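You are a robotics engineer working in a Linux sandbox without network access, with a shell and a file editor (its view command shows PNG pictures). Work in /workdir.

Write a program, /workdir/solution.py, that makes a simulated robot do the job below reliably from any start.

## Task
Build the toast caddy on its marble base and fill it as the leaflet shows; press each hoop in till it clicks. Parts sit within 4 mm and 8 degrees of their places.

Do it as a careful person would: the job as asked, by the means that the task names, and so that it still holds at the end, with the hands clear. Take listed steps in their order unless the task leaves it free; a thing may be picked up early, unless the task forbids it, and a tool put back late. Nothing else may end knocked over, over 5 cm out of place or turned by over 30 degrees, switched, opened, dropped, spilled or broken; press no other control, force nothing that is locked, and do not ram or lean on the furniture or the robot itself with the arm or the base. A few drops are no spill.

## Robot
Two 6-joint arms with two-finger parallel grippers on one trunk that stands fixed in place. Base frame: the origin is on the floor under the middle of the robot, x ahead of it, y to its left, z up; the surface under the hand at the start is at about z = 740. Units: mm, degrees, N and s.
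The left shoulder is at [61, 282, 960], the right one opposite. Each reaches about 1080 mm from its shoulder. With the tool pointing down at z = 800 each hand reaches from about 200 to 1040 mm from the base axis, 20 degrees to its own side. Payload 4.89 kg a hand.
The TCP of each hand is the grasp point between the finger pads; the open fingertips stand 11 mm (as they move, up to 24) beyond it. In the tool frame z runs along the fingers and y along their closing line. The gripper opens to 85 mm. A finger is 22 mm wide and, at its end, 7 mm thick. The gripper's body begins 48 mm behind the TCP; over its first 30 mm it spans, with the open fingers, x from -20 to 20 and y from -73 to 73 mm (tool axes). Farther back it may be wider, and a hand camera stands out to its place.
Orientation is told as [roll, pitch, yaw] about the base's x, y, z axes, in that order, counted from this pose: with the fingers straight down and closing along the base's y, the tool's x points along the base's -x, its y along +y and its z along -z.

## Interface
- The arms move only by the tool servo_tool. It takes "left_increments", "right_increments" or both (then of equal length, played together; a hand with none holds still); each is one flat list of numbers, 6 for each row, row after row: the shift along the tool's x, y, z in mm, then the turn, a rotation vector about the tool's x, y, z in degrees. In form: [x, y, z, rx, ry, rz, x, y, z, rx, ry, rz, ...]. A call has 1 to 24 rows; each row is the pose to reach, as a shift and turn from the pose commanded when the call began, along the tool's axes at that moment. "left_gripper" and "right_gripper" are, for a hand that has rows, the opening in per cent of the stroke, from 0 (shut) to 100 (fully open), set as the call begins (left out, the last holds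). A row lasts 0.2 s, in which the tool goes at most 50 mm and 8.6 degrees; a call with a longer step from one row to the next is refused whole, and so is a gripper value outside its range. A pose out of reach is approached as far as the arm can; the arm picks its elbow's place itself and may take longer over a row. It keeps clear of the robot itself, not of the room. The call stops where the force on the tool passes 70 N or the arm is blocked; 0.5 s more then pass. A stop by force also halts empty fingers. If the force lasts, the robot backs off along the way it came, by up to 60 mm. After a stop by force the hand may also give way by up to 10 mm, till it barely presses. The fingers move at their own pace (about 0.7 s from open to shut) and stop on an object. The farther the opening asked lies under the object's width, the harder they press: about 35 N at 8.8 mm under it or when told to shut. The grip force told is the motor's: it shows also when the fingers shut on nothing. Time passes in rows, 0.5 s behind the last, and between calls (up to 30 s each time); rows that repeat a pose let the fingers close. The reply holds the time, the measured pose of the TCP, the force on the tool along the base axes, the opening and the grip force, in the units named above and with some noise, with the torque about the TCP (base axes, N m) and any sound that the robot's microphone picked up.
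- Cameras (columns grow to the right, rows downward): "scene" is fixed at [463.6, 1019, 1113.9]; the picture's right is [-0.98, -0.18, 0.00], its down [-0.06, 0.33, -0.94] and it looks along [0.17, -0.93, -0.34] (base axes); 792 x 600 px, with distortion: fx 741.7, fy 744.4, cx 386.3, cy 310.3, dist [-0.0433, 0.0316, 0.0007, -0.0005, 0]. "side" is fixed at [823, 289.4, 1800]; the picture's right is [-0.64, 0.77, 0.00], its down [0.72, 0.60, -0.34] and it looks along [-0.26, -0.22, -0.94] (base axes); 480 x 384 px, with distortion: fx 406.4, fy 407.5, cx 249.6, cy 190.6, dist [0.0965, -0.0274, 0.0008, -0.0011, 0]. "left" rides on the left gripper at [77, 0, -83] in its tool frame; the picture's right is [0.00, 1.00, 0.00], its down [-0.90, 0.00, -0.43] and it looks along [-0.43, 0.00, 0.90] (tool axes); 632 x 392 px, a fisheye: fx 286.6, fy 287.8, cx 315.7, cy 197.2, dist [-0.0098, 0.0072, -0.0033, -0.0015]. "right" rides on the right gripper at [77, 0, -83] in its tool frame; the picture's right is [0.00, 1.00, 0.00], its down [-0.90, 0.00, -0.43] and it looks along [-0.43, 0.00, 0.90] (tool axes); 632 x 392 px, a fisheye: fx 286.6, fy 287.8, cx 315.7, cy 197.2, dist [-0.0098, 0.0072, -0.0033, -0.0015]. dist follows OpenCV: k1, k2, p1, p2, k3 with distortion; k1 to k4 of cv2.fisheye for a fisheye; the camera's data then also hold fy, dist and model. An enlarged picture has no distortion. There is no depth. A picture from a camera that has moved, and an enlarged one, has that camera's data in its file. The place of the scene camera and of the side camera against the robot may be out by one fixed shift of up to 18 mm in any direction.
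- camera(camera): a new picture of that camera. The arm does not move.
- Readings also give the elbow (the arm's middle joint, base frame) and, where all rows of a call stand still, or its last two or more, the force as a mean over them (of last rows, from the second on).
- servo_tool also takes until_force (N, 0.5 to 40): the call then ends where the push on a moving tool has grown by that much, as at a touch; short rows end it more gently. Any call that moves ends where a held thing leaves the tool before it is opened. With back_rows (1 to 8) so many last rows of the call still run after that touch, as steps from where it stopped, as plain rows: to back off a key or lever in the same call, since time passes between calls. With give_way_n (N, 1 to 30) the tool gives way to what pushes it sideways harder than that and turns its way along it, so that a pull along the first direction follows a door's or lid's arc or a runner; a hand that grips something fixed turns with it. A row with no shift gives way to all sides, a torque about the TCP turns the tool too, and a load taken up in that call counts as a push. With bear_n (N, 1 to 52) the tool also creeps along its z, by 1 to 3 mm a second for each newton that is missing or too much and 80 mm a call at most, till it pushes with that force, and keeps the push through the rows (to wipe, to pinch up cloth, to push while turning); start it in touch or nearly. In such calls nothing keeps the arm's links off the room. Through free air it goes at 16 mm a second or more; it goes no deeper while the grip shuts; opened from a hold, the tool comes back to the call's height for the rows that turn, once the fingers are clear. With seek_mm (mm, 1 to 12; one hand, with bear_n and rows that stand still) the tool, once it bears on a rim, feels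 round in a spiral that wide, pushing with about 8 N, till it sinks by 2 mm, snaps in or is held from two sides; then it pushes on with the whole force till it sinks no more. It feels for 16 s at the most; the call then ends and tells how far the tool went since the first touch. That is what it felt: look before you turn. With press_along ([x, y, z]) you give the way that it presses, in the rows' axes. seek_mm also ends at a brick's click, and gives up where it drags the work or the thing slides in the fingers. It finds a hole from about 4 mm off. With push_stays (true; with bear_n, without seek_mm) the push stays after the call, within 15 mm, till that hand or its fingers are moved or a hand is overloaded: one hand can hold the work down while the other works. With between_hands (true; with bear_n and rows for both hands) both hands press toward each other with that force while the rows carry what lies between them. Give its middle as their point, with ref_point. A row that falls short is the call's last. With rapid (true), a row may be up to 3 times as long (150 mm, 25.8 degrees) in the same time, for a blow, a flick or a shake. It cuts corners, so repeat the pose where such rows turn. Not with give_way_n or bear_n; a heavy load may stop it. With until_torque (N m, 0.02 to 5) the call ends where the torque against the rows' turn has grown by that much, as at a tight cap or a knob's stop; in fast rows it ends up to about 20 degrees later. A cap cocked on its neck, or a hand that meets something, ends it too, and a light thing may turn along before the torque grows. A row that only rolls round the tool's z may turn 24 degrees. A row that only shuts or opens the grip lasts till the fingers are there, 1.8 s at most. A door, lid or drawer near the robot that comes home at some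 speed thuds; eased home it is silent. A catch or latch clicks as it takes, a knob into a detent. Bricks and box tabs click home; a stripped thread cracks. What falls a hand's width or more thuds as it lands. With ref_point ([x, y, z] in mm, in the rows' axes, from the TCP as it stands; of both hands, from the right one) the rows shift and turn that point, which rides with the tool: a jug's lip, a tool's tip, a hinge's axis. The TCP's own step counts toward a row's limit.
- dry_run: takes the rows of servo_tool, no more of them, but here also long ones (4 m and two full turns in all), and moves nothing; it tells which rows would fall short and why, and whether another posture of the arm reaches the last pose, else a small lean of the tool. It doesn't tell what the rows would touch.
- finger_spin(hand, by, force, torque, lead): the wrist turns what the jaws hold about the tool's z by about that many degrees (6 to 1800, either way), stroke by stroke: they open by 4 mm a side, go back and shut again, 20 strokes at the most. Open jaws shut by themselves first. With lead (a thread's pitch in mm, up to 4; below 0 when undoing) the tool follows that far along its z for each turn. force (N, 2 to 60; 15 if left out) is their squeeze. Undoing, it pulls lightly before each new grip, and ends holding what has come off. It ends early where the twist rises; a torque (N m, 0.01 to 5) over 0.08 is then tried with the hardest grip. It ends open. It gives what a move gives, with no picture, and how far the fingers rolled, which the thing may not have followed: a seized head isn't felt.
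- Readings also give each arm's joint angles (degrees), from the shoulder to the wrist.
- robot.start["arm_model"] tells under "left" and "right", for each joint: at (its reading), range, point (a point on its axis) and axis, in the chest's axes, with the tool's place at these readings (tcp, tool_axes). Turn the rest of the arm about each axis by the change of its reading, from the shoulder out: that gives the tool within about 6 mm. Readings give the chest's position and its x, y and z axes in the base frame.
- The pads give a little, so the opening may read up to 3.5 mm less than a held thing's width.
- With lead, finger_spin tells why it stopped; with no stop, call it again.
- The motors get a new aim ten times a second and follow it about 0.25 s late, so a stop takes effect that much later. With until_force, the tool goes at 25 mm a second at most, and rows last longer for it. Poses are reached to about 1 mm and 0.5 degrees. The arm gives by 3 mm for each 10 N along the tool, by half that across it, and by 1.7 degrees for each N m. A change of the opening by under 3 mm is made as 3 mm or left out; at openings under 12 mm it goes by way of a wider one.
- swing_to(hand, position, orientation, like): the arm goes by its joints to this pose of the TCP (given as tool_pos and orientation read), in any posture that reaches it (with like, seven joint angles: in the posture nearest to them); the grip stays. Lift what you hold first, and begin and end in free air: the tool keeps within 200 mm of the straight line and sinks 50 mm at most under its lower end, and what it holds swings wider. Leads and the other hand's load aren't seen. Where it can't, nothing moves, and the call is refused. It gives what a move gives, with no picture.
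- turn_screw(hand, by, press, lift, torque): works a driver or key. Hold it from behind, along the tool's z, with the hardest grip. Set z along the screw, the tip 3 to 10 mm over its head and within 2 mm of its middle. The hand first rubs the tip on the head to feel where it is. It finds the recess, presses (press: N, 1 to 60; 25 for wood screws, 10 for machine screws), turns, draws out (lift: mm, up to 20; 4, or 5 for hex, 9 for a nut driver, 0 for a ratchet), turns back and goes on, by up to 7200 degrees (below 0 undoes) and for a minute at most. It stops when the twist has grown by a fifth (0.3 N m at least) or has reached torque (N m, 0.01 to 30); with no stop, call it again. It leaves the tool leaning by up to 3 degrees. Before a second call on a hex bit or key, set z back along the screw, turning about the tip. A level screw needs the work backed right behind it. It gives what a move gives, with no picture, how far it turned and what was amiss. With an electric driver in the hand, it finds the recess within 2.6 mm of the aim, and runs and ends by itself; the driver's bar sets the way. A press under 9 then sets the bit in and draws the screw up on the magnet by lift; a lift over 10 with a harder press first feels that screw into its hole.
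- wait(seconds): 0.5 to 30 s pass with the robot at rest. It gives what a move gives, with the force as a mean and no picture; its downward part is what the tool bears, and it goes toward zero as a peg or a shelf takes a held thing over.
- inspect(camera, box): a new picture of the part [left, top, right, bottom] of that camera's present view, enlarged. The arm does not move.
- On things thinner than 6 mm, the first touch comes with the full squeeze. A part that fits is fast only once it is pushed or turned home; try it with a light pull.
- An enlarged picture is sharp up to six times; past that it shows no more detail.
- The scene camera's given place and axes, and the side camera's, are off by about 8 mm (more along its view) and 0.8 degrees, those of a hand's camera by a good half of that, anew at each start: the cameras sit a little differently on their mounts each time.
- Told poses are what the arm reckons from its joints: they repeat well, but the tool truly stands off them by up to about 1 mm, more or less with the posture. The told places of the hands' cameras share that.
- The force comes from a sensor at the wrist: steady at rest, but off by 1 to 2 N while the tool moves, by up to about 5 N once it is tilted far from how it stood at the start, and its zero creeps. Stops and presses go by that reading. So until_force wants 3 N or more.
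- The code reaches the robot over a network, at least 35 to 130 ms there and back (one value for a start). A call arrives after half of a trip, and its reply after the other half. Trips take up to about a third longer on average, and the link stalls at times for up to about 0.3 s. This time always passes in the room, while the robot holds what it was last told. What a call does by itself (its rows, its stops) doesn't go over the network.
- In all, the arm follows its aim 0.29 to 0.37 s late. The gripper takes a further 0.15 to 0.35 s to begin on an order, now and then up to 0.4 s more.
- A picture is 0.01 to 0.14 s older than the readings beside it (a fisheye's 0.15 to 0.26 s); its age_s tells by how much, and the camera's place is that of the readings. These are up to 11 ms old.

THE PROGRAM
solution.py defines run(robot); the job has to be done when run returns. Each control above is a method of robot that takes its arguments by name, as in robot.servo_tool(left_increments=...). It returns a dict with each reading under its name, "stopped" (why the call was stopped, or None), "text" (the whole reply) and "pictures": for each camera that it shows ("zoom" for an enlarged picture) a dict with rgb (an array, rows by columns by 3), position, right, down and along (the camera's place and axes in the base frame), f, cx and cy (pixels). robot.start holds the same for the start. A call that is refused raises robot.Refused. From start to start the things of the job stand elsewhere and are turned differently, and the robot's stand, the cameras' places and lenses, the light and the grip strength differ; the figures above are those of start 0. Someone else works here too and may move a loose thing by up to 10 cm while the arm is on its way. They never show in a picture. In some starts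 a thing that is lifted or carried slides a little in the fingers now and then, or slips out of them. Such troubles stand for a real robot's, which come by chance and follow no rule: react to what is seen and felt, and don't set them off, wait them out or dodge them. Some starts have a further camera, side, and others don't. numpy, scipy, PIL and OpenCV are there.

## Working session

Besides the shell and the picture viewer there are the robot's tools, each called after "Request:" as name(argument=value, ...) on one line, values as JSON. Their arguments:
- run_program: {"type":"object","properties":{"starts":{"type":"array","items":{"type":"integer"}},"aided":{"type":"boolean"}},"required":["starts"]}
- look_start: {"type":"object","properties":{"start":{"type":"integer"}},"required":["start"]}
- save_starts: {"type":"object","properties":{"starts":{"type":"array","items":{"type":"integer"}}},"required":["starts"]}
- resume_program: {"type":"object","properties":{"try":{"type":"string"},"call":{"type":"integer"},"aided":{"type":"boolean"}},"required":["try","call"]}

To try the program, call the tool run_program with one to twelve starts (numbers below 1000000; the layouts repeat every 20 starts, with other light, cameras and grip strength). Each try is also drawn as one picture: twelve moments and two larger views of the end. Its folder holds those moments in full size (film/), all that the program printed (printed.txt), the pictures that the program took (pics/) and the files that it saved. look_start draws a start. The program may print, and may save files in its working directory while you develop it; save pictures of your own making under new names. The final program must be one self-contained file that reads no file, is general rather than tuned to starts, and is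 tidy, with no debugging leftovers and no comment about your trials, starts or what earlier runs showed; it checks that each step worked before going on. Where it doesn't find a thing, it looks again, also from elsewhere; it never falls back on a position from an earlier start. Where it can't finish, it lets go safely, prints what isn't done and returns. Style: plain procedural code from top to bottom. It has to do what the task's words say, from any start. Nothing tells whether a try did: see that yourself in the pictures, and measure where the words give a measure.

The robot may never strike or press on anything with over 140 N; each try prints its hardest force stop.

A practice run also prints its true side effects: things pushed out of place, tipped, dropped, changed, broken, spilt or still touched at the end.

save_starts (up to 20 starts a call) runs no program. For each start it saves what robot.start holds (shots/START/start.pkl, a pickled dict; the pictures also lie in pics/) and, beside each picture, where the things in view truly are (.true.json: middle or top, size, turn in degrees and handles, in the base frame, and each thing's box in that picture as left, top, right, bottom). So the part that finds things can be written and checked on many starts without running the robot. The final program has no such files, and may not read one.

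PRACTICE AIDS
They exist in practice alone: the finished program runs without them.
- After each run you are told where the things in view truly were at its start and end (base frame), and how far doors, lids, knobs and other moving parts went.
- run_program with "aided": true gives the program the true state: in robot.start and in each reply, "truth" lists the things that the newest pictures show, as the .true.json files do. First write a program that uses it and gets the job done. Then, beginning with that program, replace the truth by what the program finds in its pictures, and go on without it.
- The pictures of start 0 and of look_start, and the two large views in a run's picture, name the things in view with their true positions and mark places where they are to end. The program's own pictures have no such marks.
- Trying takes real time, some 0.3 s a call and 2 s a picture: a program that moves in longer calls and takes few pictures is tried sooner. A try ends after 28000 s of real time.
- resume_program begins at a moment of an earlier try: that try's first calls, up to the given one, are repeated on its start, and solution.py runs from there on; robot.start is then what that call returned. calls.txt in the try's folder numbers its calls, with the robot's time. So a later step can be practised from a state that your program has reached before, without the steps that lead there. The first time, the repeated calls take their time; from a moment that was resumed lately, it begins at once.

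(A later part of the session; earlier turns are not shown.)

```bash
cd /workdir; cat > summ.py <<'E'
import json,glob,pickle
for s in range(20):
    d=pickle.load(open(f'shots/{s}/start.pkl','rb'))
    print('---',s,d['left_tool_pos'],d['right_tool_pos'],d['left_orientation'],d['chest position'],[ (c,p['rgb'].shape,round(p['f']),[round(x) for x in p['position']]) for c,p in d['pictures'].items()])
    seen={}
    for f in glob.glob(f'shots/{s}/pics/*.true.json'):
        for t in json.load(open(f))['things']:
            seen[(t['name'],tuple(t['centre']))]=t
    for k in sorted(seen):
        t=seen[k]; print('  ',t['name'],t['centre'],t.get('size'),t.get('yaw'),t.get('tilt'),t.get('foot_top_z'))
E
python3 summ.py > summ.txt; head -c 28000 summ.txt
```

```text
--- 0 [612.0, 289.5, 1026.9] [627.0, -302.4, 1020.8] [0.0, 0.0, 0.0] [0.0, 0.0, 960.0] [('scene', (600, 792, 3), 742, [464, 1019, 1114]), ('right', (392, 632, 3), 287, [550, -302, 1104]), ('left', (392, 632, 3), 287, [536, 290, 1110]), ('side', (384, 480, 3), 406, [823, 289, 1800])]
   black parts board [694.0, 385.0, 752.0] [300.0, 300.0, 24.0] -90.0 0 [740.0, 764.0]
   blue butter pot [599.0, 571.0, 762.0] [44.0, 44.0, 44.0] -144.0 0 [740.0, 784.0]
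   blue cooling board [694.0, -205.0, 759.0] [300.0, 300.0, 38.0] -90.0 0 [740.0, 778.0]
   copper hoop [634.0, 285.0, 783.0] [65.0, 5.0, 66.0] 0.0 0 [750.0, 817.0]
   copper hoop [634.0, 335.0, 783.0] [65.0, 5.0, 66.0] 0.0 0 [750.0, 817.0]
   copper hoop [634.0, 385.0, 783.0] [65.0, 5.0, 66.0] 0.0 0 [750.0, 816.0]
   copper hoop [634.0, 435.0, 783.0] [65.0, 5.0, 66.0] 0.0 0 [750.0, 816.0]
   copper hoop [634.0, 485.0, 783.0] [65.0, 5.0, 66.0] 0.0 0 [750.0, 816.0]
   leaflet [959.0, 113.0, 873.0] [420.0, 193.0, 265.0] -93.0 0 [740.0, 1005.0]
   marble caddy base [670.0, 97.0, 751.0] [95.0, 226.0, 22.0] -4.0 0 [740.0, 762.0]
   napkin [676.0, -470.0, 763.0] None None None None
   red jam pot [499.0, 416.0, 762.0] [44.0, 44.0, 44.0] -93.0 90 [732.0, 791.0]
   toast triangle [675.0, -304.0, 788.0] [135.0, 12.0, 76.0] 0.0 0 [750.0, 826.0]
   toast triangle [675.0, -238.0, 788.0] [135.0, 12.0, 76.0] 0.0 0 [750.0, 826.0]
   toast triangle [675.0, -172.0, 788.0] [135.0, 12.0, 76.0] 0.0 0 [750.0, 826.0]
   toast triangle [675.0, -106.0, 788.0] [135.0, 12.0, 76.0] 0.0 0 [750.0, 826.0]
--- 1 [591.5, 164.2, 1010.7] [543.1, -340.0, 1025.7] [-0.1, 0.0, 0.0] [-0.0, -0.0, 959.9] [('scene', (600, 792, 3), 782, [334, -795, 1166]), ('right', (392, 632, 3), 287, [466, -339, 1108]), ('left', (392, 632, 3), 287, [515, 166, 1094]), ('side', (384, 480, 3), 518, [804, 195, 2115])]
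   black parts board [686.0, 297.0, 752.0] [300.0, 300.0, 24.0] -89.0 0 [740.0, 764.0]
   blue butter pot [775.0, 313.0, 772.0] [44.0, 44.0, 44.0] 8.0 0 [750.0, 794.0]
   blue cooling board [693.0, -306.0, 759.0] [300.0, 300.0, 38.0] -90.0 0 [740.0, 778.0]
   copper hoop [623.0, 396.0, 783.0] [65.0, 5.0, 66.0] 1.0 0 [750.0, 816.0]
   copper hoop [625.0, 346.0, 783.0] [65.0, 5.0, 66.0] 1.0 0 [750.0, 816.0]
   copper hoop [626.0, 296.0, 783.0] [65.0, 5.0, 66.0] 1.0 0 [750.0, 816.0]
   copper hoop [627.0, 246.0, 783.0] [65.0, 5.0, 66.0] 1.0 0 [750.0, 817.0]
   copper hoop [628.0, 196.0, 783.0] [65.0, 5.0, 66.0] 1.0 0 [750.0, 817.0]
   leaflet [954.0, -4.0, 873.0] [420.0, 193.0, 265.0] -90.0 0 [740.0, 1005.0]
   marble caddy base [654.0, -17.0, 751.0] [95.0, 226.0, 22.0] 2.0 0 [740.0, 762.0]
   napkin [676.0, -570.0, 763.0] None None None None
   red jam pot [776.0, 102.0, 762.0] [44.0, 44.0, 44.0] 2.0 90 [732.0, 791.0]
   toast triangle [674.0, -405.0, 788.0] [135.0, 12.0, 76.0] 0.0 0 [750.0, 826.0]
   toast triangle [674.0, -339.0, 788.0] [135.0, 12.0, 76.0] 0.0 0 [750.0, 826.0]
   toast triangle [674.0, -273.0, 788.0] [135.0, 12.0, 76.0] 0.0 0 [750.0, 826.0]
   toast triangle [674.0, -207.0, 788.0] [135.0, 12.0, 76.0] 0.0 0 [750.0, 826.0]
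--- 2 [551.9, 97.9, 982.1] [632.7, -431.9, 1001.4] [0.0, 0.0, 0.0] [0.0, 0.1, 959.9] [('scene', (600, 792, 3), 782, [122, -1158, 1266]), ('right', (392, 632, 3), 287, [555, -432, 1084]), ('left', (392, 632, 3), 287, [474, 98, 1065]), ('side', (384, 480, 3), 518, [92, -143, 2109])]
   black parts board [586.0, 246.0, 752.0] [300.0, 300.0, 24.0] -93.0 0 [740.0, 764.0]
   blue butter pot [687.0, 360.0, 772.0] [44.0, 44.0, 44.0] 22.0 0 [750.0, 794.0]
   blue cooling board [594.0, -355.0, 759.0] [300.0, 300.0, 38.0] -90.0 0 [740.0, 778.0]
   copper hoop [520.0, 149.0, 783.0] [65.0, 5.0, 66.0] -3.0 0 [750.0, 817.0]
   copper hoop [523.0, 199.0, 783.0] [65.0, 5.0, 66.0] -3.0 0 [750.0, 817.0]
   copper hoop [526.0, 249.0, 783.0] [65.0, 5.0, 66.0] -3.0 0 [750.0, 816.0]
   copper hoop [529.0, 299.0, 783.0] [65.0, 5.0, 66.0] -3.0 0 [750.0, 816.0]
   copper hoop [531.0, 349.0, 783.0] [65.0, 5.0, 66.0] -3.0 0 [750.0, 816.0]
   leaflet [858.0, -53.0, 873.0] [420.0, 193.0, 265.0] -90.0 0 [740.0, 1005.0]
   marble caddy base [586.0, -71.0, 751.0] [95.0, 226.0, 22.0] 2.0 0 [740.0, 762.0]
   napkin [576.0, -620.0, 763.0] None None None None
   red jam pot [539.0, 416.0, 767.0] [44.0, 44.0, 44.0] -171.0 19 [738.0, 797.0]
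   toast triangle [575.0, -454.0, 788.0] [135.0, 12.0, 76.0] 0.0 0 [750.0, 826.0]
   toast triangle [575.0, -388.0, 788.0] [135.0, 12.0, 76.0] 0.0 0 [750.0, 826.0]
   toast triangle [575.0, -322.0, 788.0] [135.0, 12.0, 76.0] 0.0 0 [750.0, 826.0]
   toast triangle [575.0, -256.0, 788.0] [135.0, 12.0, 76.0] 0.0 0 [750.0, 826.0]
--- 3 [632.9, 223.9, 986.4] [613.1, -245.3, 1039.3] [0.0, 0.0, 0.0] [-0.0, 0.0, 960.0] [('scene', (600, 792, 3), 782, [40, 752, 1076]), ('right', (392, 632, 3), 287, [536, -245, 1122]), ('left', (392, 632, 3), 287, [555, 224, 1069]), ('side', (384, 480, 3), 383, [334, -34, 1771])]
   black parts board [590.0, 345.0, 752.0] [300.0, 300.0, 24.0] -90.0 0 [740.0, 764.0]
   blue butter pot [640.0, 258.0, 772.0] [44.0, 44.0, 44.0] 98.0 0 [750.0, 794.0]
   blue cooling board [594.0, -255.0, 759.0] [300.0, 300.0, 38.0] -90.0 0 [740.0, 778.0]
   copper hoop [530.0, 245.0, 783.0] [65.0, 5.0, 66.0] 0.0 0 [750.0, 816.0]
   copper hoop [530.0, 295.0, 783.0] [65.0, 5.0, 66.0] 0.0 0 [750.0, 816.0]
   copper hoop [530.0, 345.0, 783.0] [65.0, 5.0, 66.0] 0.0 0 [750.0, 816.0]
   copper hoop [530.0, 395.0, 783.0] [65.0, 5.0, 66.0] 0.0 0 [750.0, 816.0]
   copper hoop [530.0, 445.0, 783.0] [65.0, 5.0, 66.0] 0.0 0 [750.0, 816.0]
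   leaflet [860.0, 24.0, 873.0] [420.0, 193.0, 265.0] -90.0 0 [740.0, 1005.0]
   marble caddy base [568.0, 26.0, 751.0] [95.0, 226.0, 22.0] 0.0 0 [740.0, 762.0]
   napkin [576.0, -520.0, 763.0] None None None None
   red jam pot [675.0, 174.0, 767.0] [44.0, 44.0, 44.0] -171.0 16 [738.0, 795.0]
   toast triangle [575.0, -354.0, 788.0] [135.0, 12.0, 76.0] 0.0 0 [750.0, 826.0]
   toast triangle [575.0, -288.0, 788.0] [135.0, 12.0, 76.0] 0.0 0 [750.0, 826.0]
   toast triangle [575.0, -222.0, 788.0] [135.0, 12.0, 76.0] 0.0 0 [750.0, 826.0]
   toast triangle [575.0, -156.0, 788.0] [135.0, 12.0, 76.0] 0.0 0 [750.0, 826.0]
--- 4 [587.4, 223.0, 1074.2] [676.8, -382.7, 1051.9] [0.0, 0.0, 0.0] [0.0, -0.0, 960.0] [('scene', (600, 792, 3), 782, [412, -837, 1060]), ('right', (392, 632, 3), 287, [600, -382, 1135]), ('left', (392, 632, 3), 287, [510, 224, 1157]), ('side', (384, 480, 3), 370, [357, -131, 1738])]
   black parts board [694.0, 285.0, 752.0] [300.0, 300.0, 24.0] -90.0 0 [740.0, 764.0]
   blue butter pot [529.0, 255.0, 768.0] [44.0, 44.0, 44.0] 83.0 22 [738.0, 797.0]
   blue cooling board [678.0, -302.0, 759.0] [300.0, 300.0, 38.0] -93.0 0 [740.0, 778.0]
   copper hoop [634.0, 185.0, 783.0] [65.0, 5.0, 66.0] 0.0 0 [750.0, 817.0]
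   copper hoop [634.0, 235.0, 783.0] [65.0, 5.0, 66.0] 0.0 0 [750.0, 817.0]
   copper hoop [634.0, 285.0, 783.0] [65.0, 5.0, 66.0] 0.0 0 [750.0, 816.0]
   copper hoop [634.0, 335.0, 783.0] [65.0, 5.0, 66.0] 0.0 0 [750.0, 816.0]
   copper hoop [634.0, 385.0, 783.0] [65.0, 5.0, 66.0] 0.0 0 [750.0, 816.0]
   marble caddy base [645.0, -5.0, 751.0] [95.0, 226.0, 22.0] 11.0 0 [740.0, 762.0]
   napkin [676.0, -570.0, 763.0] None None None None
   red jam pot [501.0, 173.0, 762.0] [44.0, 44.0, 44.0] 91.0 90 [737.0, 787.0]
   toast triangle [653.0, -400.0, 788.0] [135.0, 12.0, 76.0] -3.0 0 [750.0, 826.0]
   toast triangle [657.0, -334.0, 788.0] [135.0, 12.0, 76.0] -3.0 0 [750.0, 826.0]
   toast triangle [661.0, -268.0, 788.0] [135.0, 12.0, 76.0] -3.0 0 [750.0, 826.0]
   toast triangle [665.0, -202.0, 788.0] [135.0, 12.0, 76.0] -3.0 0 [750.0, 826.0]
--- 5 [534.7, 167.2, 1015.1] [625.4, -414.5, 986.1] [0.0, -0.1, 0.1] [0.1, 0.0, 960.0] [('scene', (600, 792, 3), 724, [12, 682, 1180]), ('right', (392, 632, 3), 287, [548, -415, 1069]), ('left', (392, 632, 3), 287, [457, 166, 1098]), ('side', (384, 480, 3), 288, [626, 38, 1852])]
   black parts board [644.0, 235.0, 752.0] [300.0, 300.0, 24.0] -90.0 0 [740.0, 764.0]
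   blue butter pot [603.0, 404.0, 767.0] [44.0, 44.0, 44.0] 153.0 18 [737.0, 797.0]
   blue cooling board [622.0, -349.0, 759.0] [300.0, 300.0, 38.0] -94.0 0 [740.0, 778.0]
   copper hoop [584.0, 135.0, 783.0] [65.0, 5.0, 66.0] 0.0 0 [750.0, 817.0]
   copper hoop [584.0, 185.0, 783.0] [65.0, 5.0, 66.0] 0.0 0 [750.0, 817.0]
   copper hoop [584.0, 235.0, 783.0] [65.0, 5.0, 66.0] 0.0 0 [750.0, 816.0]
   copper hoop [584.0, 285.0, 783.0] [65.0, 5.0, 66.0] 0.0 0 [750.0, 816.0]
   copper hoop [584.0, 335.0, 783.0] [65.0, 5.0, 66.0] 0.0 0 [750.0, 816.0]
   marble caddy base [648.0, -54.0, 751.0] [95.0, 226.0, 22.0] -2.0 0 [740.0, 762.0]
   napkin [627.0, -620.0, 763.0] None None None None
   red jam pot [533.0, -30.0, 762.0] [44.0, 44.0, 44.0] 81.0 0 [740.0, 784.0]
   toast triangle [596.0, -446.0, 788.0] [135.0, 12.0, 76.0] -4.0 0 [750.0, 826.0]
   toast triangle [600.0, -380.0, 788.0] [135.0, 12.0, 76.0] -4.0 0 [750.0, 826.0]
   toast triangle [605.0, -315.0, 788.0] [135.0, 12.0, 76.0] -4.0 0 [750.0, 826.0]
   toast triangle [610.0, -249.0, 788.0] [135.0, 12.0, 76.0] -4.0 0 [750.0, 826.0]
--- 6 [690.9, 288.0, 1046.4] [656.9, -291.6, 995.2] [0.0, 0.0, 0.0] [0.0, 0.0, 959.9] [('scene', (600, 792, 3), 754, [158, 749, 1205]), ('right', (392, 632, 3), 287, [580, -291, 1078]), ('left', (392, 632, 3), 287, [614, 289, 1129]), ('side', (384, 480, 3), 410, [259, -48, 1756])]
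   black parts board [644.0, 285.0, 752.0] [300.0, 300.0, 24.0] -90.0 0 [740.0, 764.0]
   blue butter pot [705.0, 413.0, 772.0] [44.0, 44.0, 44.0] 85.0 0 [750.0, 794.0]
   blue cooling board [623.0, -299.0, 759.0] [300.0, 300.0, 38.0] -86.0 0 [740.0, 778.0]
   copper hoop [584.0, 185.0, 783.0] [65.0, 5.0, 66.0] 0.0 0 [750.0, 817.0]
   copper hoop [584.0, 235.0, 783.0] [65.0, 5.0, 66.0] 0.0 0 [750.0, 816.0]
   copper hoop [584.0, 285.0, 783.0] [65.0, 5.0, 66.0] 0.0 0 [750.0, 816.0]
   copper hoop [584.0, 335.0, 783.0] [65.0, 5.0, 66.0] 0.0 0 [750.0, 816.0]
   copper hoop [584.0, 385.0, 783.0] [65.0, 5.0, 66.0] 0.0 0 [750.0, 816.0]
   leaflet [896.0, -10.0, 873.0] [420.0, 193.0, 265.0] -90.0 0 [740.0, 1005.0]
   marble caddy base [644.0, -2.0, 751.0] [95.0, 226.0, 22.0] 7.0 0 [740.0, 762.0]
   napkin [627.0, -570.0, 763.0] None None None None
   red jam pot [697.0, 245.0, 772.0] [44.0, 44.0, 44.0] 61.0 0 [750.0, 794.0]
   toast triangle [596.0, -202.0, 788.0] [135.0, 12.0, 76.0] 4.0 0 [750.0, 826.0]
   toast triangle [601.0, -267.0, 788.0] [135.0, 12.0, 76.0] 4.0 0 [750.0, 826.0]
   toast triangle [606.0, -333.0, 788.0] [135.0, 12.0, 76.0] 4.0 0 [750.0, 826.0]
   toast triangle [612.0, -399.0, 788.0] [135.0, 12.0, 76.0] 4.0 0 [750.0, 826.0]
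--- 7 [674.6, 310.6, 1046.9] [580.6, -269.3, 1031.9] [0.0, 0.0, 0.0] [-0.2, -0.0, 960.1] [('scene', (600, 792, 3), 774, [314, 949, 1075]), ('right', (392, 632, 3), 287, [503, -268, 1114]), ('left', (392, 632, 3), 287, [598, 312, 1130]), ('side', (384, 480, 3), 393, [381, 96, 1818])]
   black parts board [694.0, 335.0, 752.0] [300.0, 300.0, 24.0] -90.0 0 [740.0, 764.0]
   blue butter pot [600.0, 519.0, 762.0] [44.0, 44.0, 44.0] -23.0 0 [740.0, 784.0]
   blue cooling board [694.0, -255.0, 759.0] [300.0, 300.0, 38.0] -90.0 0 [740.0, 778.0]
   copper hoop [634.0, 235.0, 783.0] [65.0, 5.0, 66.0] 0.0 0 [750.0, 817.0]
   copper hoop [634.0, 285.0, 783.0] [65.0, 5.0, 66.0] 0.0 0 [750.0, 817.0]
   copper hoop [634.0, 335.0, 783.0] [65.0, 5.0, 66.0] 0.0 0 [750.0, 816.0]
   copper hoop [634.0, 385.0, 783.0] [65.0, 5.0, 66.0] 0.0 0 [750.0, 816.0]
   copper hoop [634.0, 435.0, 783.0] [65.0, 5.0, 66.0] 0.0 0 [750.0, 816.0]
   marble caddy base [675.0, 37.0, 751.0] [95.0, 226.0, 22.0] 8.0 0 [740.0, 762.0]
   napkin [676.0, -520.0, 763.0] None None None None
   red jam pot [720.0, 389.0, 772.0] [44.0, 44.0, 44.0] 104.0 0 [750.0, 794.0]
   toast triangle [675.0, -354.0, 788.0] [135.0, 12.0, 76.0] 0.0 0 [750.0, 826.0]
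   toast triangle [675.0, -288.0, 788.0] [135.0, 12.0, 76.0] 0.0 0 [750.0, 826.0]
   toast triangle [675.0, -222.0, 788.0] [135.0, 12.0, 76.0] 0.0 0 [750.0, 826.0]
   toast triangle [675.0, -156.0, 788.0] [135.0, 12.0, 76.0] 0.0 0 [750.0, 826.0]
--- 8 [637.4, 477.5, 1002.0] [638.7, -111.9, 1013.6] [0.0, 0.0, 0.0] [0.0, -0.0, 960.1] [('scene', (600, 792, 3), 782, [79, 894, 1061]), ('right', (392, 632, 3), 287, [561, -112, 1096]), ('left', (392, 632, 3), 287, [559, 478, 1085]), ('side', (384, 480, 3), 424, [339, 91, 1783])]
   black parts board [594.0, 435.0, 752.0] [300.0, 300.0, 24.0] -90.0 0 [740.0, 764.0]
   blue butter pot [463.0, 535.0, 772.0] [44.0, 44.0, 44.0] 177.0 0 [750.0, 794.0]
   blue cooling board [579.0, -158.0, 759.0] [300.0, 300.0, 38.0] -90.0 0 [740.0, 778.0]
   copper hoop [534.0, 335.0, 783.0] [65.0, 5.0, 66.0] 0.0 0 [750.0, 817.0]
   copper hoop [534.0, 385.0, 783.0] [65.0, 5.0, 66.0] 0.0 0 [750.0, 816.0]
   copper hoop [534.0, 435.0, 783.0] [65.0, 5.0, 66.0] 0.0 0 [750.0, 816.0]
   copper hoop [534.0, 485.0, 783.0] [65.0, 5.0, 66.0] 0.0 0 [750.0, 816.0]
   copper hoop [534.0, 535.0, 783.0] [65.0, 5.0, 66.0] 0.0 0 [750.0, 816.0]
   leaflet [856.0, 137.0, 873.0] [420.0, 193.0, 265.0] -91.0 0 [740.0, 1005.0]
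   marble caddy base [578.0, 147.0, 751.0] [95.0, 226.0, 22.0] -8.0 0 [740.0, 762.0]
   napkin [576.0, -420.0, 763.0] None None None None
   red jam pot [465.0, 259.0, 762.0] [44.0, 44.0, 44.0] -28.0 0 [740.0, 784.0]
   toast triangle [559.0, -257.0, 788.0] [135.0, 12.0, 76.0] 0.0 0 [750.0, 826.0]
   toast triangle [559.0, -191.0, 788.0] [135.0, 12.0, 76.0] 0.0 0 [750.0, 826.0]
   toast triangle [560.0, -125.0, 788.0] [135.0, 12.0, 76.0] 0.0 0 [750.0, 826.0]
   toast triangle [560.0, -59.0, 788.0] [135.0, 12.0, 76.0] 0.0 0 [750.0, 826.0]
--- 9 [643.6, 253.9, 1016.8] [690.1, -278.0, 1034.9] [0.0, 0.0, 0.0] [0.1, 0.1, 960.0] [('scene', (600, 792, 3), 776, [96, -624, 1227]), ('right', (392, 632, 3), 287, [614, -278, 1117]), ('left', (392, 632, 3), 287, [567, 253, 1100]), ('side', (384, 480, 3), 408, [535, -26, 1800])]
   black parts board [638.0, 363.0, 752.0] [300.0, 300.0, 24.0] -92.0 0 [740.0, 764.0]
   blue butter pot [446.0, 405.0, 762.0] [44.0, 44.0, 44.0] -95.0 90 [737.0, 787.0]
   blue cooling board [644.0, -255.0, 759.0] [300.0, 300.0, 38.0] -90.0 0 [740.0, 778.0]
   copper hoop [574.0, 265.0, 783.0] [65.0, 5.0, 66.0] -2.0 0 [750.0, 817.0]
   copper hoop [576.0, 315.0, 783.0] [65.0, 5.0, 66.0] -2.0 0 [750.0, 816.0]
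   copper hoop [578.0, 365.0, 783.0] [65.0, 5.0, 66.0] -2.0 0 [750.0, 816.0]
   copper hoop [580.0, 415.0, 783.0] [65.0, 5.0, 66.0] -2.0 0 [750.0, 816.0]
   copper hoop [582.0, 465.0, 783.0] [65.0, 5.0, 66.0] -2.0 0 [750.0, 816.0]
   leaflet [900.0, 56.0, 873.0] [420.0, 193.0, 265.0] -90.0 0 [740.0, 1005.0]
   marble caddy base [598.0, 51.0, 751.0] [95.0, 226.0, 22.0] -18.0 0 [740.0, 762.0]
   napkin [626.0, -520.0, 763.0] None None None None
   red jam pot [759.0, 23.0, 762.0] [44.0, 44.0, 44.0] 3.0 0 [740.0, 784.0]
   toast triangle [625.0, -354.0, 788.0] [135.0, 12.0, 76.0] 0.0 0 [750.0, 826.0]
   toast triangle [625.0, -288.0, 788.0] [135.0, 12.0, 76.0] 0.0 0 [750.0, 826.0]
   toast triangle [625.0, -222.0, 788.0] [135.0, 12.0, 76.0] 0.0 0 [750.0, 826.0]
   toast triangle [625.0, -156.0, 788.0] [135.0, 12.0, 76.0] 0.0 0 [750.0, 826.0]
--- 10 [649.2, 449.6, 1014.1] [610.0, -143.9, 1039.0] [-0.1, 0.0, 0.0] [0.1, -0.0, 960.0] [('scene', (600, 792, 3), 764, [410, 962, 1189]), ('right', (392, 632, 3), 287, [533, -144, 1121]), ('left', (392, 632, 3), 287, [573, 449, 1097]), ('side', (384, 480, 3), 400, [392, 184, 1772])]
   black parts board [733.0, 436.0, 752.0] [300.0, 300.0, 24.0] -87.0 0 [740.0, 764.0]
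   blue butter pot [866.0, 533.0, 772.0] [44.0, 44.0, 44.0] -25.0 0 [750.0, 794.0]
   blue cooling board [744.0, -155.0, 759.0] [300.0, 300.0, 38.0] -90.0 0 [740.0, 778.0]
   copper hoop [667.0, 532.0, 783.0] [65.0, 5.0, 66.0] 3.0 0 [750.0, 816.0]
   copper hoop [670.0, 482.0, 783.0] [65.0, 5.0, 66.0] 3.0 0 [750.0, 816.0]
   copper hoop [673.0, 433.0, 783.0] [65.0, 5.0, 66.0] 3.0 0 [750.0, 816.0]
   copper hoop [676.0, 383.0, 783.0] [65.0, 5.0, 66.0] 3.0 0 [750.0, 816.0]
   copper hoop [679.0, 333.0, 783.0] [65.0, 5.0, 66.0] 3.0 0 [750.0, 817.0]
   marble caddy base [718.0, 133.0, 751.0] [95.0, 226.0, 22.0] -6.0 0 [740.0, 762.0]
   napkin [726.0, -420.0, 763.0] None None None None
   red jam pot [607.0, 172.0, 762.0] [44.0, 44.0, 44.0] -102.0 0 [740.0, 784.0]
   toast triangle [725.0, -254.0, 788.0] [135.0, 12.0, 76.0] 0.0 0 [750.0, 826.0]
   toast triangle [725.0, -188.0, 788.0] [135.0, 12.0, 76.0] 0.0 0 [750.0, 826.0]
   toast triangle [725.0, -122.0, 788.0] [135.0, 12.0, 76.0] 0.0 0 [750.0, 826.0]
   toast triangle [725.0, -56.0, 788.0] [135.0, 12.0, 76.0] 0.0 0 [750.0, 826.0]
--- 11 [609.6, 217.1, 999.5] [523.5, -201.0, 1004.1] [0.0, 0.0, 0.0] [-0.0, -0.1, 960.1] [('scene', (600, 792, 3), 708, [130, -623, 1210]), ('right', (392, 632, 3), 287, [447, -201, 1087]), ('left', (392, 632, 3), 287, [533, 216, 1082]), ('side', (384, 480, 3), 518, [963, 12, 2113])]
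   black parts board [683.0, 357.0, 752.0] [300.0, 300.0, 24.0] -91.0 0 [740.0, 764.0]
   blue butter pot [775.0, 452.0, 772.0] [44.0, 44.0, 44.0] -146.0 0 [750.0, 794.0]
   blue cooling board [672.0, -243.0, 759.0] [300.0, 300.0, 38.0] -92.0 0 [740.0, 778.0]
   copper hoop [620.0, 258.0, 783.0] [65.0, 5.0, 66.0] -1.0 0 [750.0, 817.0]
   copper hoop [621.0, 308.0, 783.0] [65.0, 5.0, 66.0] -1.0 0 [750.0, 817.0]
   copper hoop [623.0, 358.0, 783.0] [65.0, 5.0, 66.0] -1.0 0 [750.0, 816.0]
   copper hoop [624.0, 408.0, 783.0] [65.0, 5.0, 66.0] -1.0 0 [750.0, 816.0]
   copper hoop [625.0, 458.0, 783.0] [65.0, 5.0, 66.0] -1.0 0 [750.0, 816.0]
   leaflet [954.0, 15.0, 873.0] [420.0, 193.0, 265.0] -90.0 0 [740.0, 1005.0]
   marble caddy base [694.0, 59.0, 751.0] [95.0, 226.0, 22.0] 15.0 0 [740.0, 762.0]
   napkin [676.0, -520.0, 763.0] None None None None
   red jam pot [555.0, 106.0, 762.0] [44.0, 44.0, 44.0] -89.0 0 [740.0, 784.0]
   toast triangle [649.0, -341.0, 788.0] [135.0, 12.0, 76.0] -2.0 0 [750.0, 826.0]
   toast triangle [651.0, -275.0, 788.0] [135.0, 12.0, 76.0] -2.0 0 [750.0, 826.0]
   toast triangle [654.0, -209.0, 788.0] [135.0, 12.0, 76.0] -2.0 0 [750.0, 826.0]
   toast triangle [657.0, -143.0, 788.0] [135.0, 12.0, 76.0] -2.0 0 [750.0, 826.0]
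--- 12 [544.3, 134.4, 1082.6] [559.6, -444.3, 984.5] [-0.1, -0.1, 0.0] [0.1, -0.2, 959.9] [('scene', (600, 792, 3), 773, [36, 636, 1056]), ('right', (392, 632, 3), 287, [483, -444, 1067]), ('left', (392, 632, 3), 287, [468, 134, 1165]), ('side', (384, 480, 3), 396, [222, -121, 1730])]
   black parts board [594.0, 235.0, 752.0] [300.0, 300.0, 24.0] -90.0 0 [740.0, 764.0]
   blue butter pot [451.0, 26.0, 762.0] [44.0, 44.0, 44.0] 129.0 0 [740.0, 784.0]
   blue cooling board [594.0, -355.0, 759.0] [300.0, 300.0, 38.0] -90.0 0 [740.0, 778.0]
   copper hoop [534.0, 135.0, 783.0] [65.0, 5.0, 66.0] 0.0 0 [750.0, 816.0]
   copper hoop [534.0, 185.0, 783.0] [65.0, 5.0, 66.0] 0.0 0 [750.0, 816.0]
   copper hoop [534.0, 235.0, 783.0] [65.0, 5.0, 66.0] 0.0 0 [750.0, 816.0]
   copper hoop [534.0, 285.0, 783.0] [65.0, 5.0, 66.0] 0.0 0 [750.0, 816.0]
   copper hoop [534.0, 335.0, 783.0] [65.0, 5.0, 66.0] 0.0 0 [750.0, 816.0]
   leaflet [858.0, -46.0, 873.0] [420.0, 193.0, 265.0] -92.0 0 [740.0, 1005.0]
   marble caddy base [569.0, -71.0, 751.0] [95.0, 226.0, 22.0] 5.0 0 [740.0, 762.0]
   napkin [576.0, -620.0, 763.0] None None None None
   red jam pot [631.0, 96.0, 772.0] [44.0, 44.0, 44.0] -161.0 0 [750.0, 794.0]
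   toast triangle [575.0, -454.0, 788.0] [135.0, 12.0, 76.0] 0.0 0 [750.0, 826.0]
   toast triangle [575.0, -388.0, 788.0] [135.0, 12.0, 76.0] 0.0 0 [750.0, 826.0]
   toast triangle [575.0, -322.0, 788.0] [135.0, 12.0, 76.0] 0.0 0 [750.0, 826.0]
   toast triangle [575.0, -256.0, 788.0] [135.0, 12.0, 76.0] 0.0 0 [750.0, 826.0]
--- 13 [675.4, 264.1, 1038.3] [531.6, -176.5, 1055.6] [0.0, 0.0, 0.0] [-0.1, 0.1, 960.0] [('scene', (600, 792, 3), 782, [470, 933, 1104]), ('right', (392, 632, 3), 287, [455, -176, 1138]), ('left', (392, 632, 3), 287, [599, 265, 1121]), ('side', (384, 480, 3), 472, [766, 470, 2085])]
   black parts board [687.0, 385.0, 752.0] [300.0, 300.0, 24.0] -90.0 0 [740.0, 764.0]
   blue butter pot [769.0, 391.0, 772.0] [44.0, 44.0, 44.0] 87.0 0 [750.0, 794.0]
   blue cooling board [671.0, -202.0, 759.0] [300.0, 300.0, 38.0] -91.0 0 [740.0, 778.0]
   copper hoop [626.0, 485.0, 783.0] [65.0, 5.0, 66.0] 0.0 0 [750.0, 816.0]
   copper hoop [627.0, 285.0, 783.0] [65.0, 5.0, 66.0] 0.0 0 [750.0, 816.0]
   copper hoop [627.0, 335.0, 783.0] [65.0, 5.0, 66.0] 0.0 0 [750.0, 816.0]
   copper hoop [627.0, 385.0, 783.0] [65.0, 5.0, 66.0] 0.0 0 [750.0, 816.0]
   copper hoop [627.0, 435.0, 783.0] [65.0, 5.0, 66.0] 0.0 0 [750.0, 816.0]
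   leaflet [964.0, 113.0, 873.0] [420.0, 193.0, 265.0] -91.0 0 [740.0, 1005.0]
   marble caddy base [697.0, 94.0, 751.0] [95.0, 226.0, 22.0] -34.0 0 [740.0, 762.0]
   napkin [676.0, -470.0, 763.0] None None None None
   red jam pot [853.0, 375.0, 768.0] [44.0, 44.0, 44.0] -51.0 21 [736.0, 799.0]
   toast triangle [651.0, -301.0, 788.0] [135.0, 12.0, 76.0] -1.0 0 [750.0, 826.0]
   toast triangle [651.0, -235.0, 788.0] [135.0, 12.0, 76.0] -1.0 0 [750.0, 826.0]
   toast triangle [652.0, -169.0, 788.0] [135.0, 12.0, 76.0] -1.0 0 [750.0, 826.0]
   toast triangle [653.0, -103.0, 788.0] [135.0, 12.0, 76.0] -1.0 0 [750.0, 826.0]
--- 14 [619.6, 313.0, 1023.0] [525.8, -193.5, 1083.7] [0.0, 0.0, 0.0] [-0.1, -0.1, 960.0] [('scene', (600, 792, 3), 657, [123, -610, 1068]), ('right', (392, 632, 3), 287, [449, -193, 1166]), ('left', (392, 632, 3), 287, [542, 314, 1106]), ('side', (384, 480, 3), 404, [448, -10, 1774])]
   black parts board [738.0, 329.0, 752.0] [300.0, 300.0, 24.0] -90.0 0 [740.0, 764.0]
   blue butter pot [805.0, 240.0, 772.0] [44.0, 44.0, 44.0] -145.0 0 [750.0, 794.0]
   blue cooling board [744.0, -255.0, 759.0] [300.0, 300.0, 38.0] -90.0 0 [740.0, 778.0]
   copper hoop [677.0, 229.0, 783.0] [65.0, 5.0, 66.0] 0.0 0 [750.0, 817.0]
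   copper hoop [678.0, 279.0, 783.0] [65.0, 5.0, 66.0] 0.0 0 [750.0, 816.0]
   copper hoop [678.0, 329.0, 783.0] [65.0, 5.0, 66.0] 0.0 0 [750.0, 816.0]
   copper hoop [678.0, 379.0, 783.0] [65.0, 5.0, 66.0] 0.0 0 [750.0, 816.0]
   copper hoop [678.0, 429.0, 783.0] [65.0, 5.0, 66.0] 0.0 0 [750.0, 816.0]
   marble caddy base [744.0, 38.0, 751.0] [95.0, 226.0, 22.0] 4.0 0 [740.0, 762.0]
   red jam pot [795.0, 456.0, 772.0] [44.0, 44.0, 44.0] -157.0 0 [750.0, 794.0]
   toast triangle [725.0, -354.0, 788.0] [135.0, 12.0, 76.0] 0.0 0 [750.0, 826.0]
   toast triangle [725.0, -288.0, 788.0] [135.0, 12.0, 76.0] 0.0 0 [750.0, 826.0]
   toast triangle [725.0, -222.0, 788.0] [135.0, 12.0, 76.0] 0.0 0 [750.0, 826.0]
   toast triangle [725.0, -156.0, 788.0] [135.0, 12.0, 76.0] 0.0 0 [750.0, 826.0]
--- 15 [646.2, 262.1, 987.9] [633.3, -274.8, 1005.7] [0.0, 0.0, 0.0] [0.1, -0.2, 960.2] [('scene', (600, 792, 3), 782, [76, 1078, 1324]), ('right', (392, 632, 3), 287, [557, -275, 1088]), ('left', (392, 632, 3), 287, [570, 262, 1071]), ('side', (384, 480, 3), 518, [851, 221, 2116])]
   black parts board [731.0, 392.0, 752.0] [300.0, 300.0, 24.0] -87.0 0 [740.0, 764.0]
   blue butter pot [851.0, 145.0, 762.0] [44.0, 44.0, 44.0] -79.0 0 [740.0, 784.0]
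   blue cooling board [744.0, -205.0, 759.0] [300.0, 300.0, 38.0] -90.0 0 [740.0, 778.0]
   copper hoop [665.0, 488.0, 783.0] [65.0, 5.0, 66.0] 3.0 0 [750.0, 816.0]
   copper hoop [668.0, 439.0, 783.0] [65.0, 5.0, 66.0] 3.0 0 [750.0, 816.0]
   copper hoop [671.0, 389.0, 783.0] [65.0, 5.0, 66.0] 3.0 0 [750.0, 816.0]
   copper hoop [674.0, 339.0, 783.0] [65.0, 5.0, 66.0] 3.0 0 [750.0, 817.0]
   copper hoop [677.0, 289.0, 783.0] [65.0, 5.0, 66.0] 4.0 0 [750.0, 817.0]
   leaflet [996.0, 90.0, 873.0] [420.0, 193.0, 265.0] -90.0 0 [740.0, 1005.0]
   marble caddy base [704.0, 95.0, 751.0] [95.0, 226.0, 22.0] -6.0 0 [740.0, 762.0]
   napkin [726.0, -470.0, 763.0] None None None None
   red jam pot [567.0, 354.0, 768.0] [44.0, 44.0, 44.0] 168.0 21 [738.0, 798.0]
   toast triangle [725.0, -304.0, 788.0] [135.0, 12.0, 76.0] 0.0 0 [750.0, 826.0]
   toast triangle [725.0, -238.0, 788.0] [135.0, 12.0, 76.0] 0.0 0 [750.0, 826.0]
   toast triangle [725.0, -172.0, 788.0] [135.0, 12.0, 76.0] 0.0 0 [750.0, 826.0]
   toast triangle [725.0, -106.0, 788.0] [135.0, 12.0, 76.0] 0.0 0 [750.0, 826.0]
--- 16 [584.5, 355.7, 1053.3] [540.2, -149.7, 1052.1] [0.0, 0.0, 0.0] [0.1, 0.0, 960.0] [('scene', (600, 792, 3), 782, [226, 973, 1080]), ('right', (392, 632, 3), 287, [464, -150, 1134]), ('left', (392, 632, 3), 287, [507, 355, 1136]), ('side', (384, 480, 3), 412, [849, -102, 1774])]
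   black parts board [686.0, 413.0, 752.0] [300.0, 300.0, 24.0] -91.0 0 [740.0, 764.0]
   blue butter pot [744.0, 506.0, 772.0] [44.0, 44.0, 44.0] 43.0 0 [750.0, 794.0]
   blue cooling board [671.0, -189.0, 759.0] [300.0, 300.0, 38.0] -89.0 0 [740.0, 778.0]
   copper hoop [624.0, 314.0, 783.0] [65.0, 5.0, 66.0] -1.0 0 [750.0, 817.0]
   copper hoop [625.0, 364.0, 783.0] [65.0, 5.0, 66.0] -1.0 0 [750.0, 817.0]
   copper hoop [626.0, 414.0, 783.0] [65.0, 5.0, 66.0] -1.0 0 [750.0, 816.0]
   copper hoop [627.0, 464.0, 783.0] [65.0, 5.0, 66.0] -1.0 0 [750.0, 816.0]
   copper hoop [629.0, 514.0, 783.0] [65.0, 5.0, 66.0] -1.0 0 [750.0, 816.0]
   marble caddy base [648.0, 95.0, 751.0] [95.0, 226.0, 22.0] 4.0 0 [740.0, 762.0]
   red jam pot [665.0, 581.0, 767.0] [44.0, 44.0, 44.0] 67.0 19 [737.0, 797.0]
   toast triangle [650.0, -90.0, 788.0] [135.0, 12.0, 76.0] 1.0 0 [750.0, 826.0]
   toast triangle [652.0, -156.0, 788.0] [135.0, 12.0, 76.0] 1.0 0 [750.0, 826.0]
   toast triangle [653.0, -222.0, 788.0] [135.0, 12.0, 76.0] 1.0 0 [750.0, 826.0]
   toast triangle [654.0, -288.0, 788.0] [135.0, 12.0, 76.0] 1.0 0 [750.0, 826.0]
--- 17 [640.2, 300.0, 1089.0] [571.4, -327.5, 1072.5] [-0.1, 0.0, 0.0] [-0.0, -0.0, 960.1] [('scene', (600, 792, 3), 734, [144, 774, 1164]), ('right', (392, 632, 3), 287, [495, -327, 1155]), ('left', (392, 632, 3), 287, [564, 301, 1172]), ('side', (384, 480, 3), 400, [267, 45, 1747])]
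   black parts board [644.0, 335.0, 752.0] [300.0, 300.0, 24.0] -90.0 0 [740.0, 764.0]
   blue butter pot [715.0, 149.0, 762.0] [44.0, 44.0, 44.0] 5.0 90 [732.0, 791.0]
   blue cooling board [626.0, -252.0, 759.0] [300.0, 300.0, 38.0] -89.0 0 [740.0, 778.0]
   copper hoop [584.0, 235.0, 783.0] [65.0, 5.0, 66.0] 0.0 0 [750.0, 817.0]
   copper hoop [584.0, 285.0, 783.0] [65.0, 5.0, 66.0] 0.0 0 [750.0, 816.0]
   copper hoop [584.0, 335.0, 783.0] [65.0, 5.0, 66.0] 0.0 0 [750.0, 816.0]
   copper hoop [584.0, 385.0, 783.0] [65.0, 5.0, 66.0] 0.0 0 [750.0, 816.0]
   copper hoop [584.0, 435.0, 783.0] [65.0, 5.0, 66.0] 0.0 0 [750.0, 816.0]
   marble caddy base [615.0, 51.0, 751.0] [95.0, 226.0, 22.0] -2.0 0 [740.0, 762.0]
   napkin [627.0, -520.0, 763.0] None None None None
   red jam pot [729.0, 424.0, 772.0] [44.0, 44.0, 44.0] 32.0 0 [750.0, 794.0]
   toast triangle [605.0, -153.0, 788.0] [135.0, 12.0, 76.0] 1.0 0 [750.0, 826.0]
   toast triangle [607.0, -219.0, 788.0] [135.0, 12.0, 76.0] 1.0 0 [750.0, 826.0]
   toast triangle [608.0, -285.0, 788.0] [135.0, 12.0, 76.0] 1.0 0 [750.0, 826.0]
   toast triangle [610.0, -351.0, 788.0] [135.0, 12.0, 76.0] 1.0 0 [750.0, 826.0]
--- 18 [629.5, 280.8, 983.9] [598.3, -230.2, 1051.8] [0.0, 0.0, 0.0] [-0.2, 0.0, 959.9] [('scene', (600, 792, 3), 777, [249, 944, 1169]), ('right', (392, 632, 3), 287, [521, -230, 1134]), ('left', (392, 632, 3), 287, [552, 282, 1067]), ('side', (384, 480, 3), 424, [349, 99, 1805])]
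   black parts board [633.0, 374.0, 752.0] [300.0, 300.0, 24.0] -92.0 0 [740.0, 764.0]
   blue butter pot [736.0, 150.0, 762.0] [44.0, 44.0, 44.0] -88.0 0 [740.0, 784.0]
   blue cooling board [644.0, -205.0, 759.0] [300.0, 300.0, 38.0] -90.0 0 [740.0, 778.0]
   copper hoop [570.0, 276.0, 783.0] [65.0, 5.0, 66.0] -2.0 0 [750.0, 817.0]
   copper hoop [572.0, 326.0, 783.0] [65.0, 5.0, 66.0] -2.0 0 [750.0, 816.0]
   copper hoop [573.0, 376.0, 783.0] [65.0, 5.0, 66.0] -2.0 0 [750.0, 816.0]
   copper hoop [574.0, 426.
```

```bash
cd /workdir; mkdir -p v; python3 -c "
import cv2,numpy as np
for k in range(0,20,4):
    ims=[cv2.resize(cv2.imread(f'shots/{s}/pics/000_scene.png'),(792,600)) for s in range(k,k+4)]
    cv2.imwrite(f'v/scene{k}.png',np.vstack([np.hstack(ims[:2]),np.hstack(ims[2:])]))
"
```

```text
(no output)
```

```bash
cd /workdir; tail -n 36 summ.txt; grep pot summ.txt | awk '{print}' | grep -v " 0 \[" 
```

```text
   toast triangle [608.0, -285.0, 788.0] [135.0, 12.0, 76.0] 1.0 0 [750.0, 826.0]
   toast triangle [610.0, -351.0, 788.0] [135.0, 12.0, 76.0] 1.0 0 [750.0, 826.0]
--- 18 [629.5, 280.8, 983.9] [598.3, -230.2, 1051.8] [0.0, 0.0, 0.0] [-0.2, 0.0, 959.9] [('scene', (600, 792, 3), 777, [249, 944, 1169]), ('right', (392, 632, 3), 287, [521, -230, 1134]), ('left', (392, 632, 3), 287, [552, 282, 1067]), ('side', (384, 480, 3), 424, [349, 99, 1805])]
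   black parts board [633.0, 374.0, 752.0] [300.0, 300.0, 24.0] -92.0 0 [740.0, 764.0]
   blue butter pot [736.0, 150.0, 762.0] [44.0, 44.0, 44.0] -88.0 0 [740.0, 784.0]
   blue cooling board [644.0, -205.0, 759.0] [300.0, 300.0, 38.0] -90.0 0 [740.0, 778.0]
   copper hoop [570.0, 276.0, 783.0] [65.0, 5.0, 66.0] -2.0 0 [750.0, 817.0]
   copper hoop [572.0, 326.0, 783.0] [65.0, 5.0, 66.0] -2.0 0 [750.0, 816.0]
   copper hoop [573.0, 376.0, 783.0] [65.0, 5.0, 66.0] -2.0 0 [750.0, 816.0]
   copper hoop [574.0, 426.0, 783.0] [65.0, 5.0, 66.0] -2.0 0 [750.0, 816.0]
   copper hoop [576.0, 476.0, 783.0] [65.0, 5.0, 66.0] -2.0 0 [750.0, 816.0]
   leaflet [915.0, 65.0, 873.0] [420.0, 193.0, 265.0] -89.0 0 [740.0, 1005.0]
   marble caddy base [625.0, 76.0, 751.0] [95.0, 226.0, 22.0] -3.0 0 [740.0, 762.0]
   napkin [626.0, -470.0, 763.0] None None None None
   red jam pot [650.0, 543.0, 767.0] [44.0, 44.0, 44.0] -86.0 17 [739.0, 795.0]
   toast triangle [625.0, -304.0, 788.0] [135.0, 12.0, 76.0] 0.0 0 [750.0, 826.0]
   toast triangle [625.0, -238.0, 788.0] [135.0, 12.0, 76.0] 0.0 0 [750.0, 826.0]
   toast triangle [625.0, -172.0, 788.0] [135.0, 12.0, 76.0] 0.0 0 [750.0, 826.0]
   toast triangle [625.0, -106.0, 788.0] [135.0, 12.0, 76.0] 0.0 0 [750.0, 826.0]
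--- 19 [555.5, 74.4, 1038.5] [508.0, -371.1, 996.1] [0.0, 0.1, 0.0] [-0.0, -0.0, 960.1] [('scene', (600, 792, 3), 713, [196, 665, 1268]), ('right', (392, 632, 3), 287, [431, -371, 1078]), ('left', (392, 632, 3), 287, [478, 74, 1122]), ('side', (384, 480, 3), 430, [748, -23, 1764])]
   black parts board [588.0, 230.0, 752.0] [300.0, 300.0, 24.0] -89.0 0 [740.0, 764.0]
   blue butter pot [716.0, 261.0, 772.0] [44.0, 44.0, 44.0] 38.0 0 [750.0, 794.0]
   blue cooling board [594.0, -355.0, 759.0] [300.0, 300.0, 38.0] -90.0 0 [740.0, 778.0]
   copper hoop [525.0, 328.0, 783.0] [65.0, 5.0, 66.0] 1.0 0 [750.0, 816.0]
   copper hoop [527.0, 278.0, 783.0] [65.0, 5.0, 66.0] 1.0 0 [750.0, 816.0]
   copper hoop [528.0, 228.0, 783.0] [65.0, 5.0, 66.0] 1.0 0 [750.0, 816.0]
   copper hoop [529.0, 178.0, 783.0] [65.0, 5.0, 66.0] 1.0 0 [750.0, 817.0]
   copper hoop [531.0, 128.0, 783.0] [65.0, 5.0, 66.0] 1.0 0 [750.0, 817.0]
   leaflet [862.0, -48.0, 873.0] [420.0, 193.0, 265.0] -88.0 0 [740.0, 1005.0]
   marble caddy base [573.0, -63.0, 751.0] [95.0, 226.0, 22.0] 9.0 0 [740.0, 762.0]
   napkin [577.0, -620.0, 763.0] None None None None
   red jam pot [685.0, -159.0, 762.0] [44.0, 44.0, 44.0] 77.0 0 [740.0, 784.0]
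   toast triangle [575.0, -454.0, 788.0] [135.0, 12.0, 76.0] 0.0 0 [750.0, 826.0]
   toast triangle [575.0, -388.0, 788.0] [135.0, 12.0, 76.0] 0.0 0 [750.0, 826.0]
   toast triangle [575.0, -322.0, 788.0] [135.0, 12.0, 76.0] 0.0 0 [750.0, 826.0]
   toast triangle [575.0, -256.0, 788.0] [135.0, 12.0, 76.0] 0.0 0 [750.0, 826.0]
   red jam pot [499.0, 416.0, 762.0] [44.0, 44.0, 44.0] -93.0 90 [732.0, 791.0]
   red jam pot [776.0, 102.0, 762.0] [44.0, 44.0, 44.0] 2.0 90 [732.0, 791.0]
   red jam pot [539.0, 416.0, 767.0] [44.0, 44.0, 44.0] -171.0 19 [738.0, 797.0]
   red jam pot [675.0, 174.0, 767.0] [44.0, 44.0, 44.0] -171.0 16 [738.0, 795.0]
   blue butter pot [529.0, 255.0, 768.0] [44.0, 44.0, 44.0] 83.0 22 [738.0, 797.0]
   red jam pot [501.0, 173.0, 762.0] [44.0, 44.0, 44.0] 91.0 90 [737.0, 787.0]
   blue butter pot [603.0, 404.0, 767.0] [44.0, 44.0, 44.0] 153.0 18 [737.0, 797.0]
   blue butter pot [446.0, 405.0, 762.0] [44.0, 44.0, 44.0] -95.0 90 [737.0, 787.0]
   red jam pot [853.0, 375.0, 768.0] [44.0, 44.0, 44.0] -51.0 21 [736.0, 799.0]
   red jam pot [567.0, 354.0, 768.0] [44.0, 44.0, 44.0] 168.0 21 [738.0, 798.0]
   red jam pot [665.0, 581.0, 767.0] [44.0, 44.0, 44.0] 67.0 19 [737.0, 797.0]
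   blue butter pot [715.0, 149.0, 762.0] [44.0, 44.0, 44.0] 5.0 90 [732.0, 791.0]
   red jam pot [650.0, 543.0, 767.0] [44.0, 44.0, 44.0] -86.0 17 [739.0, 795.0]
```

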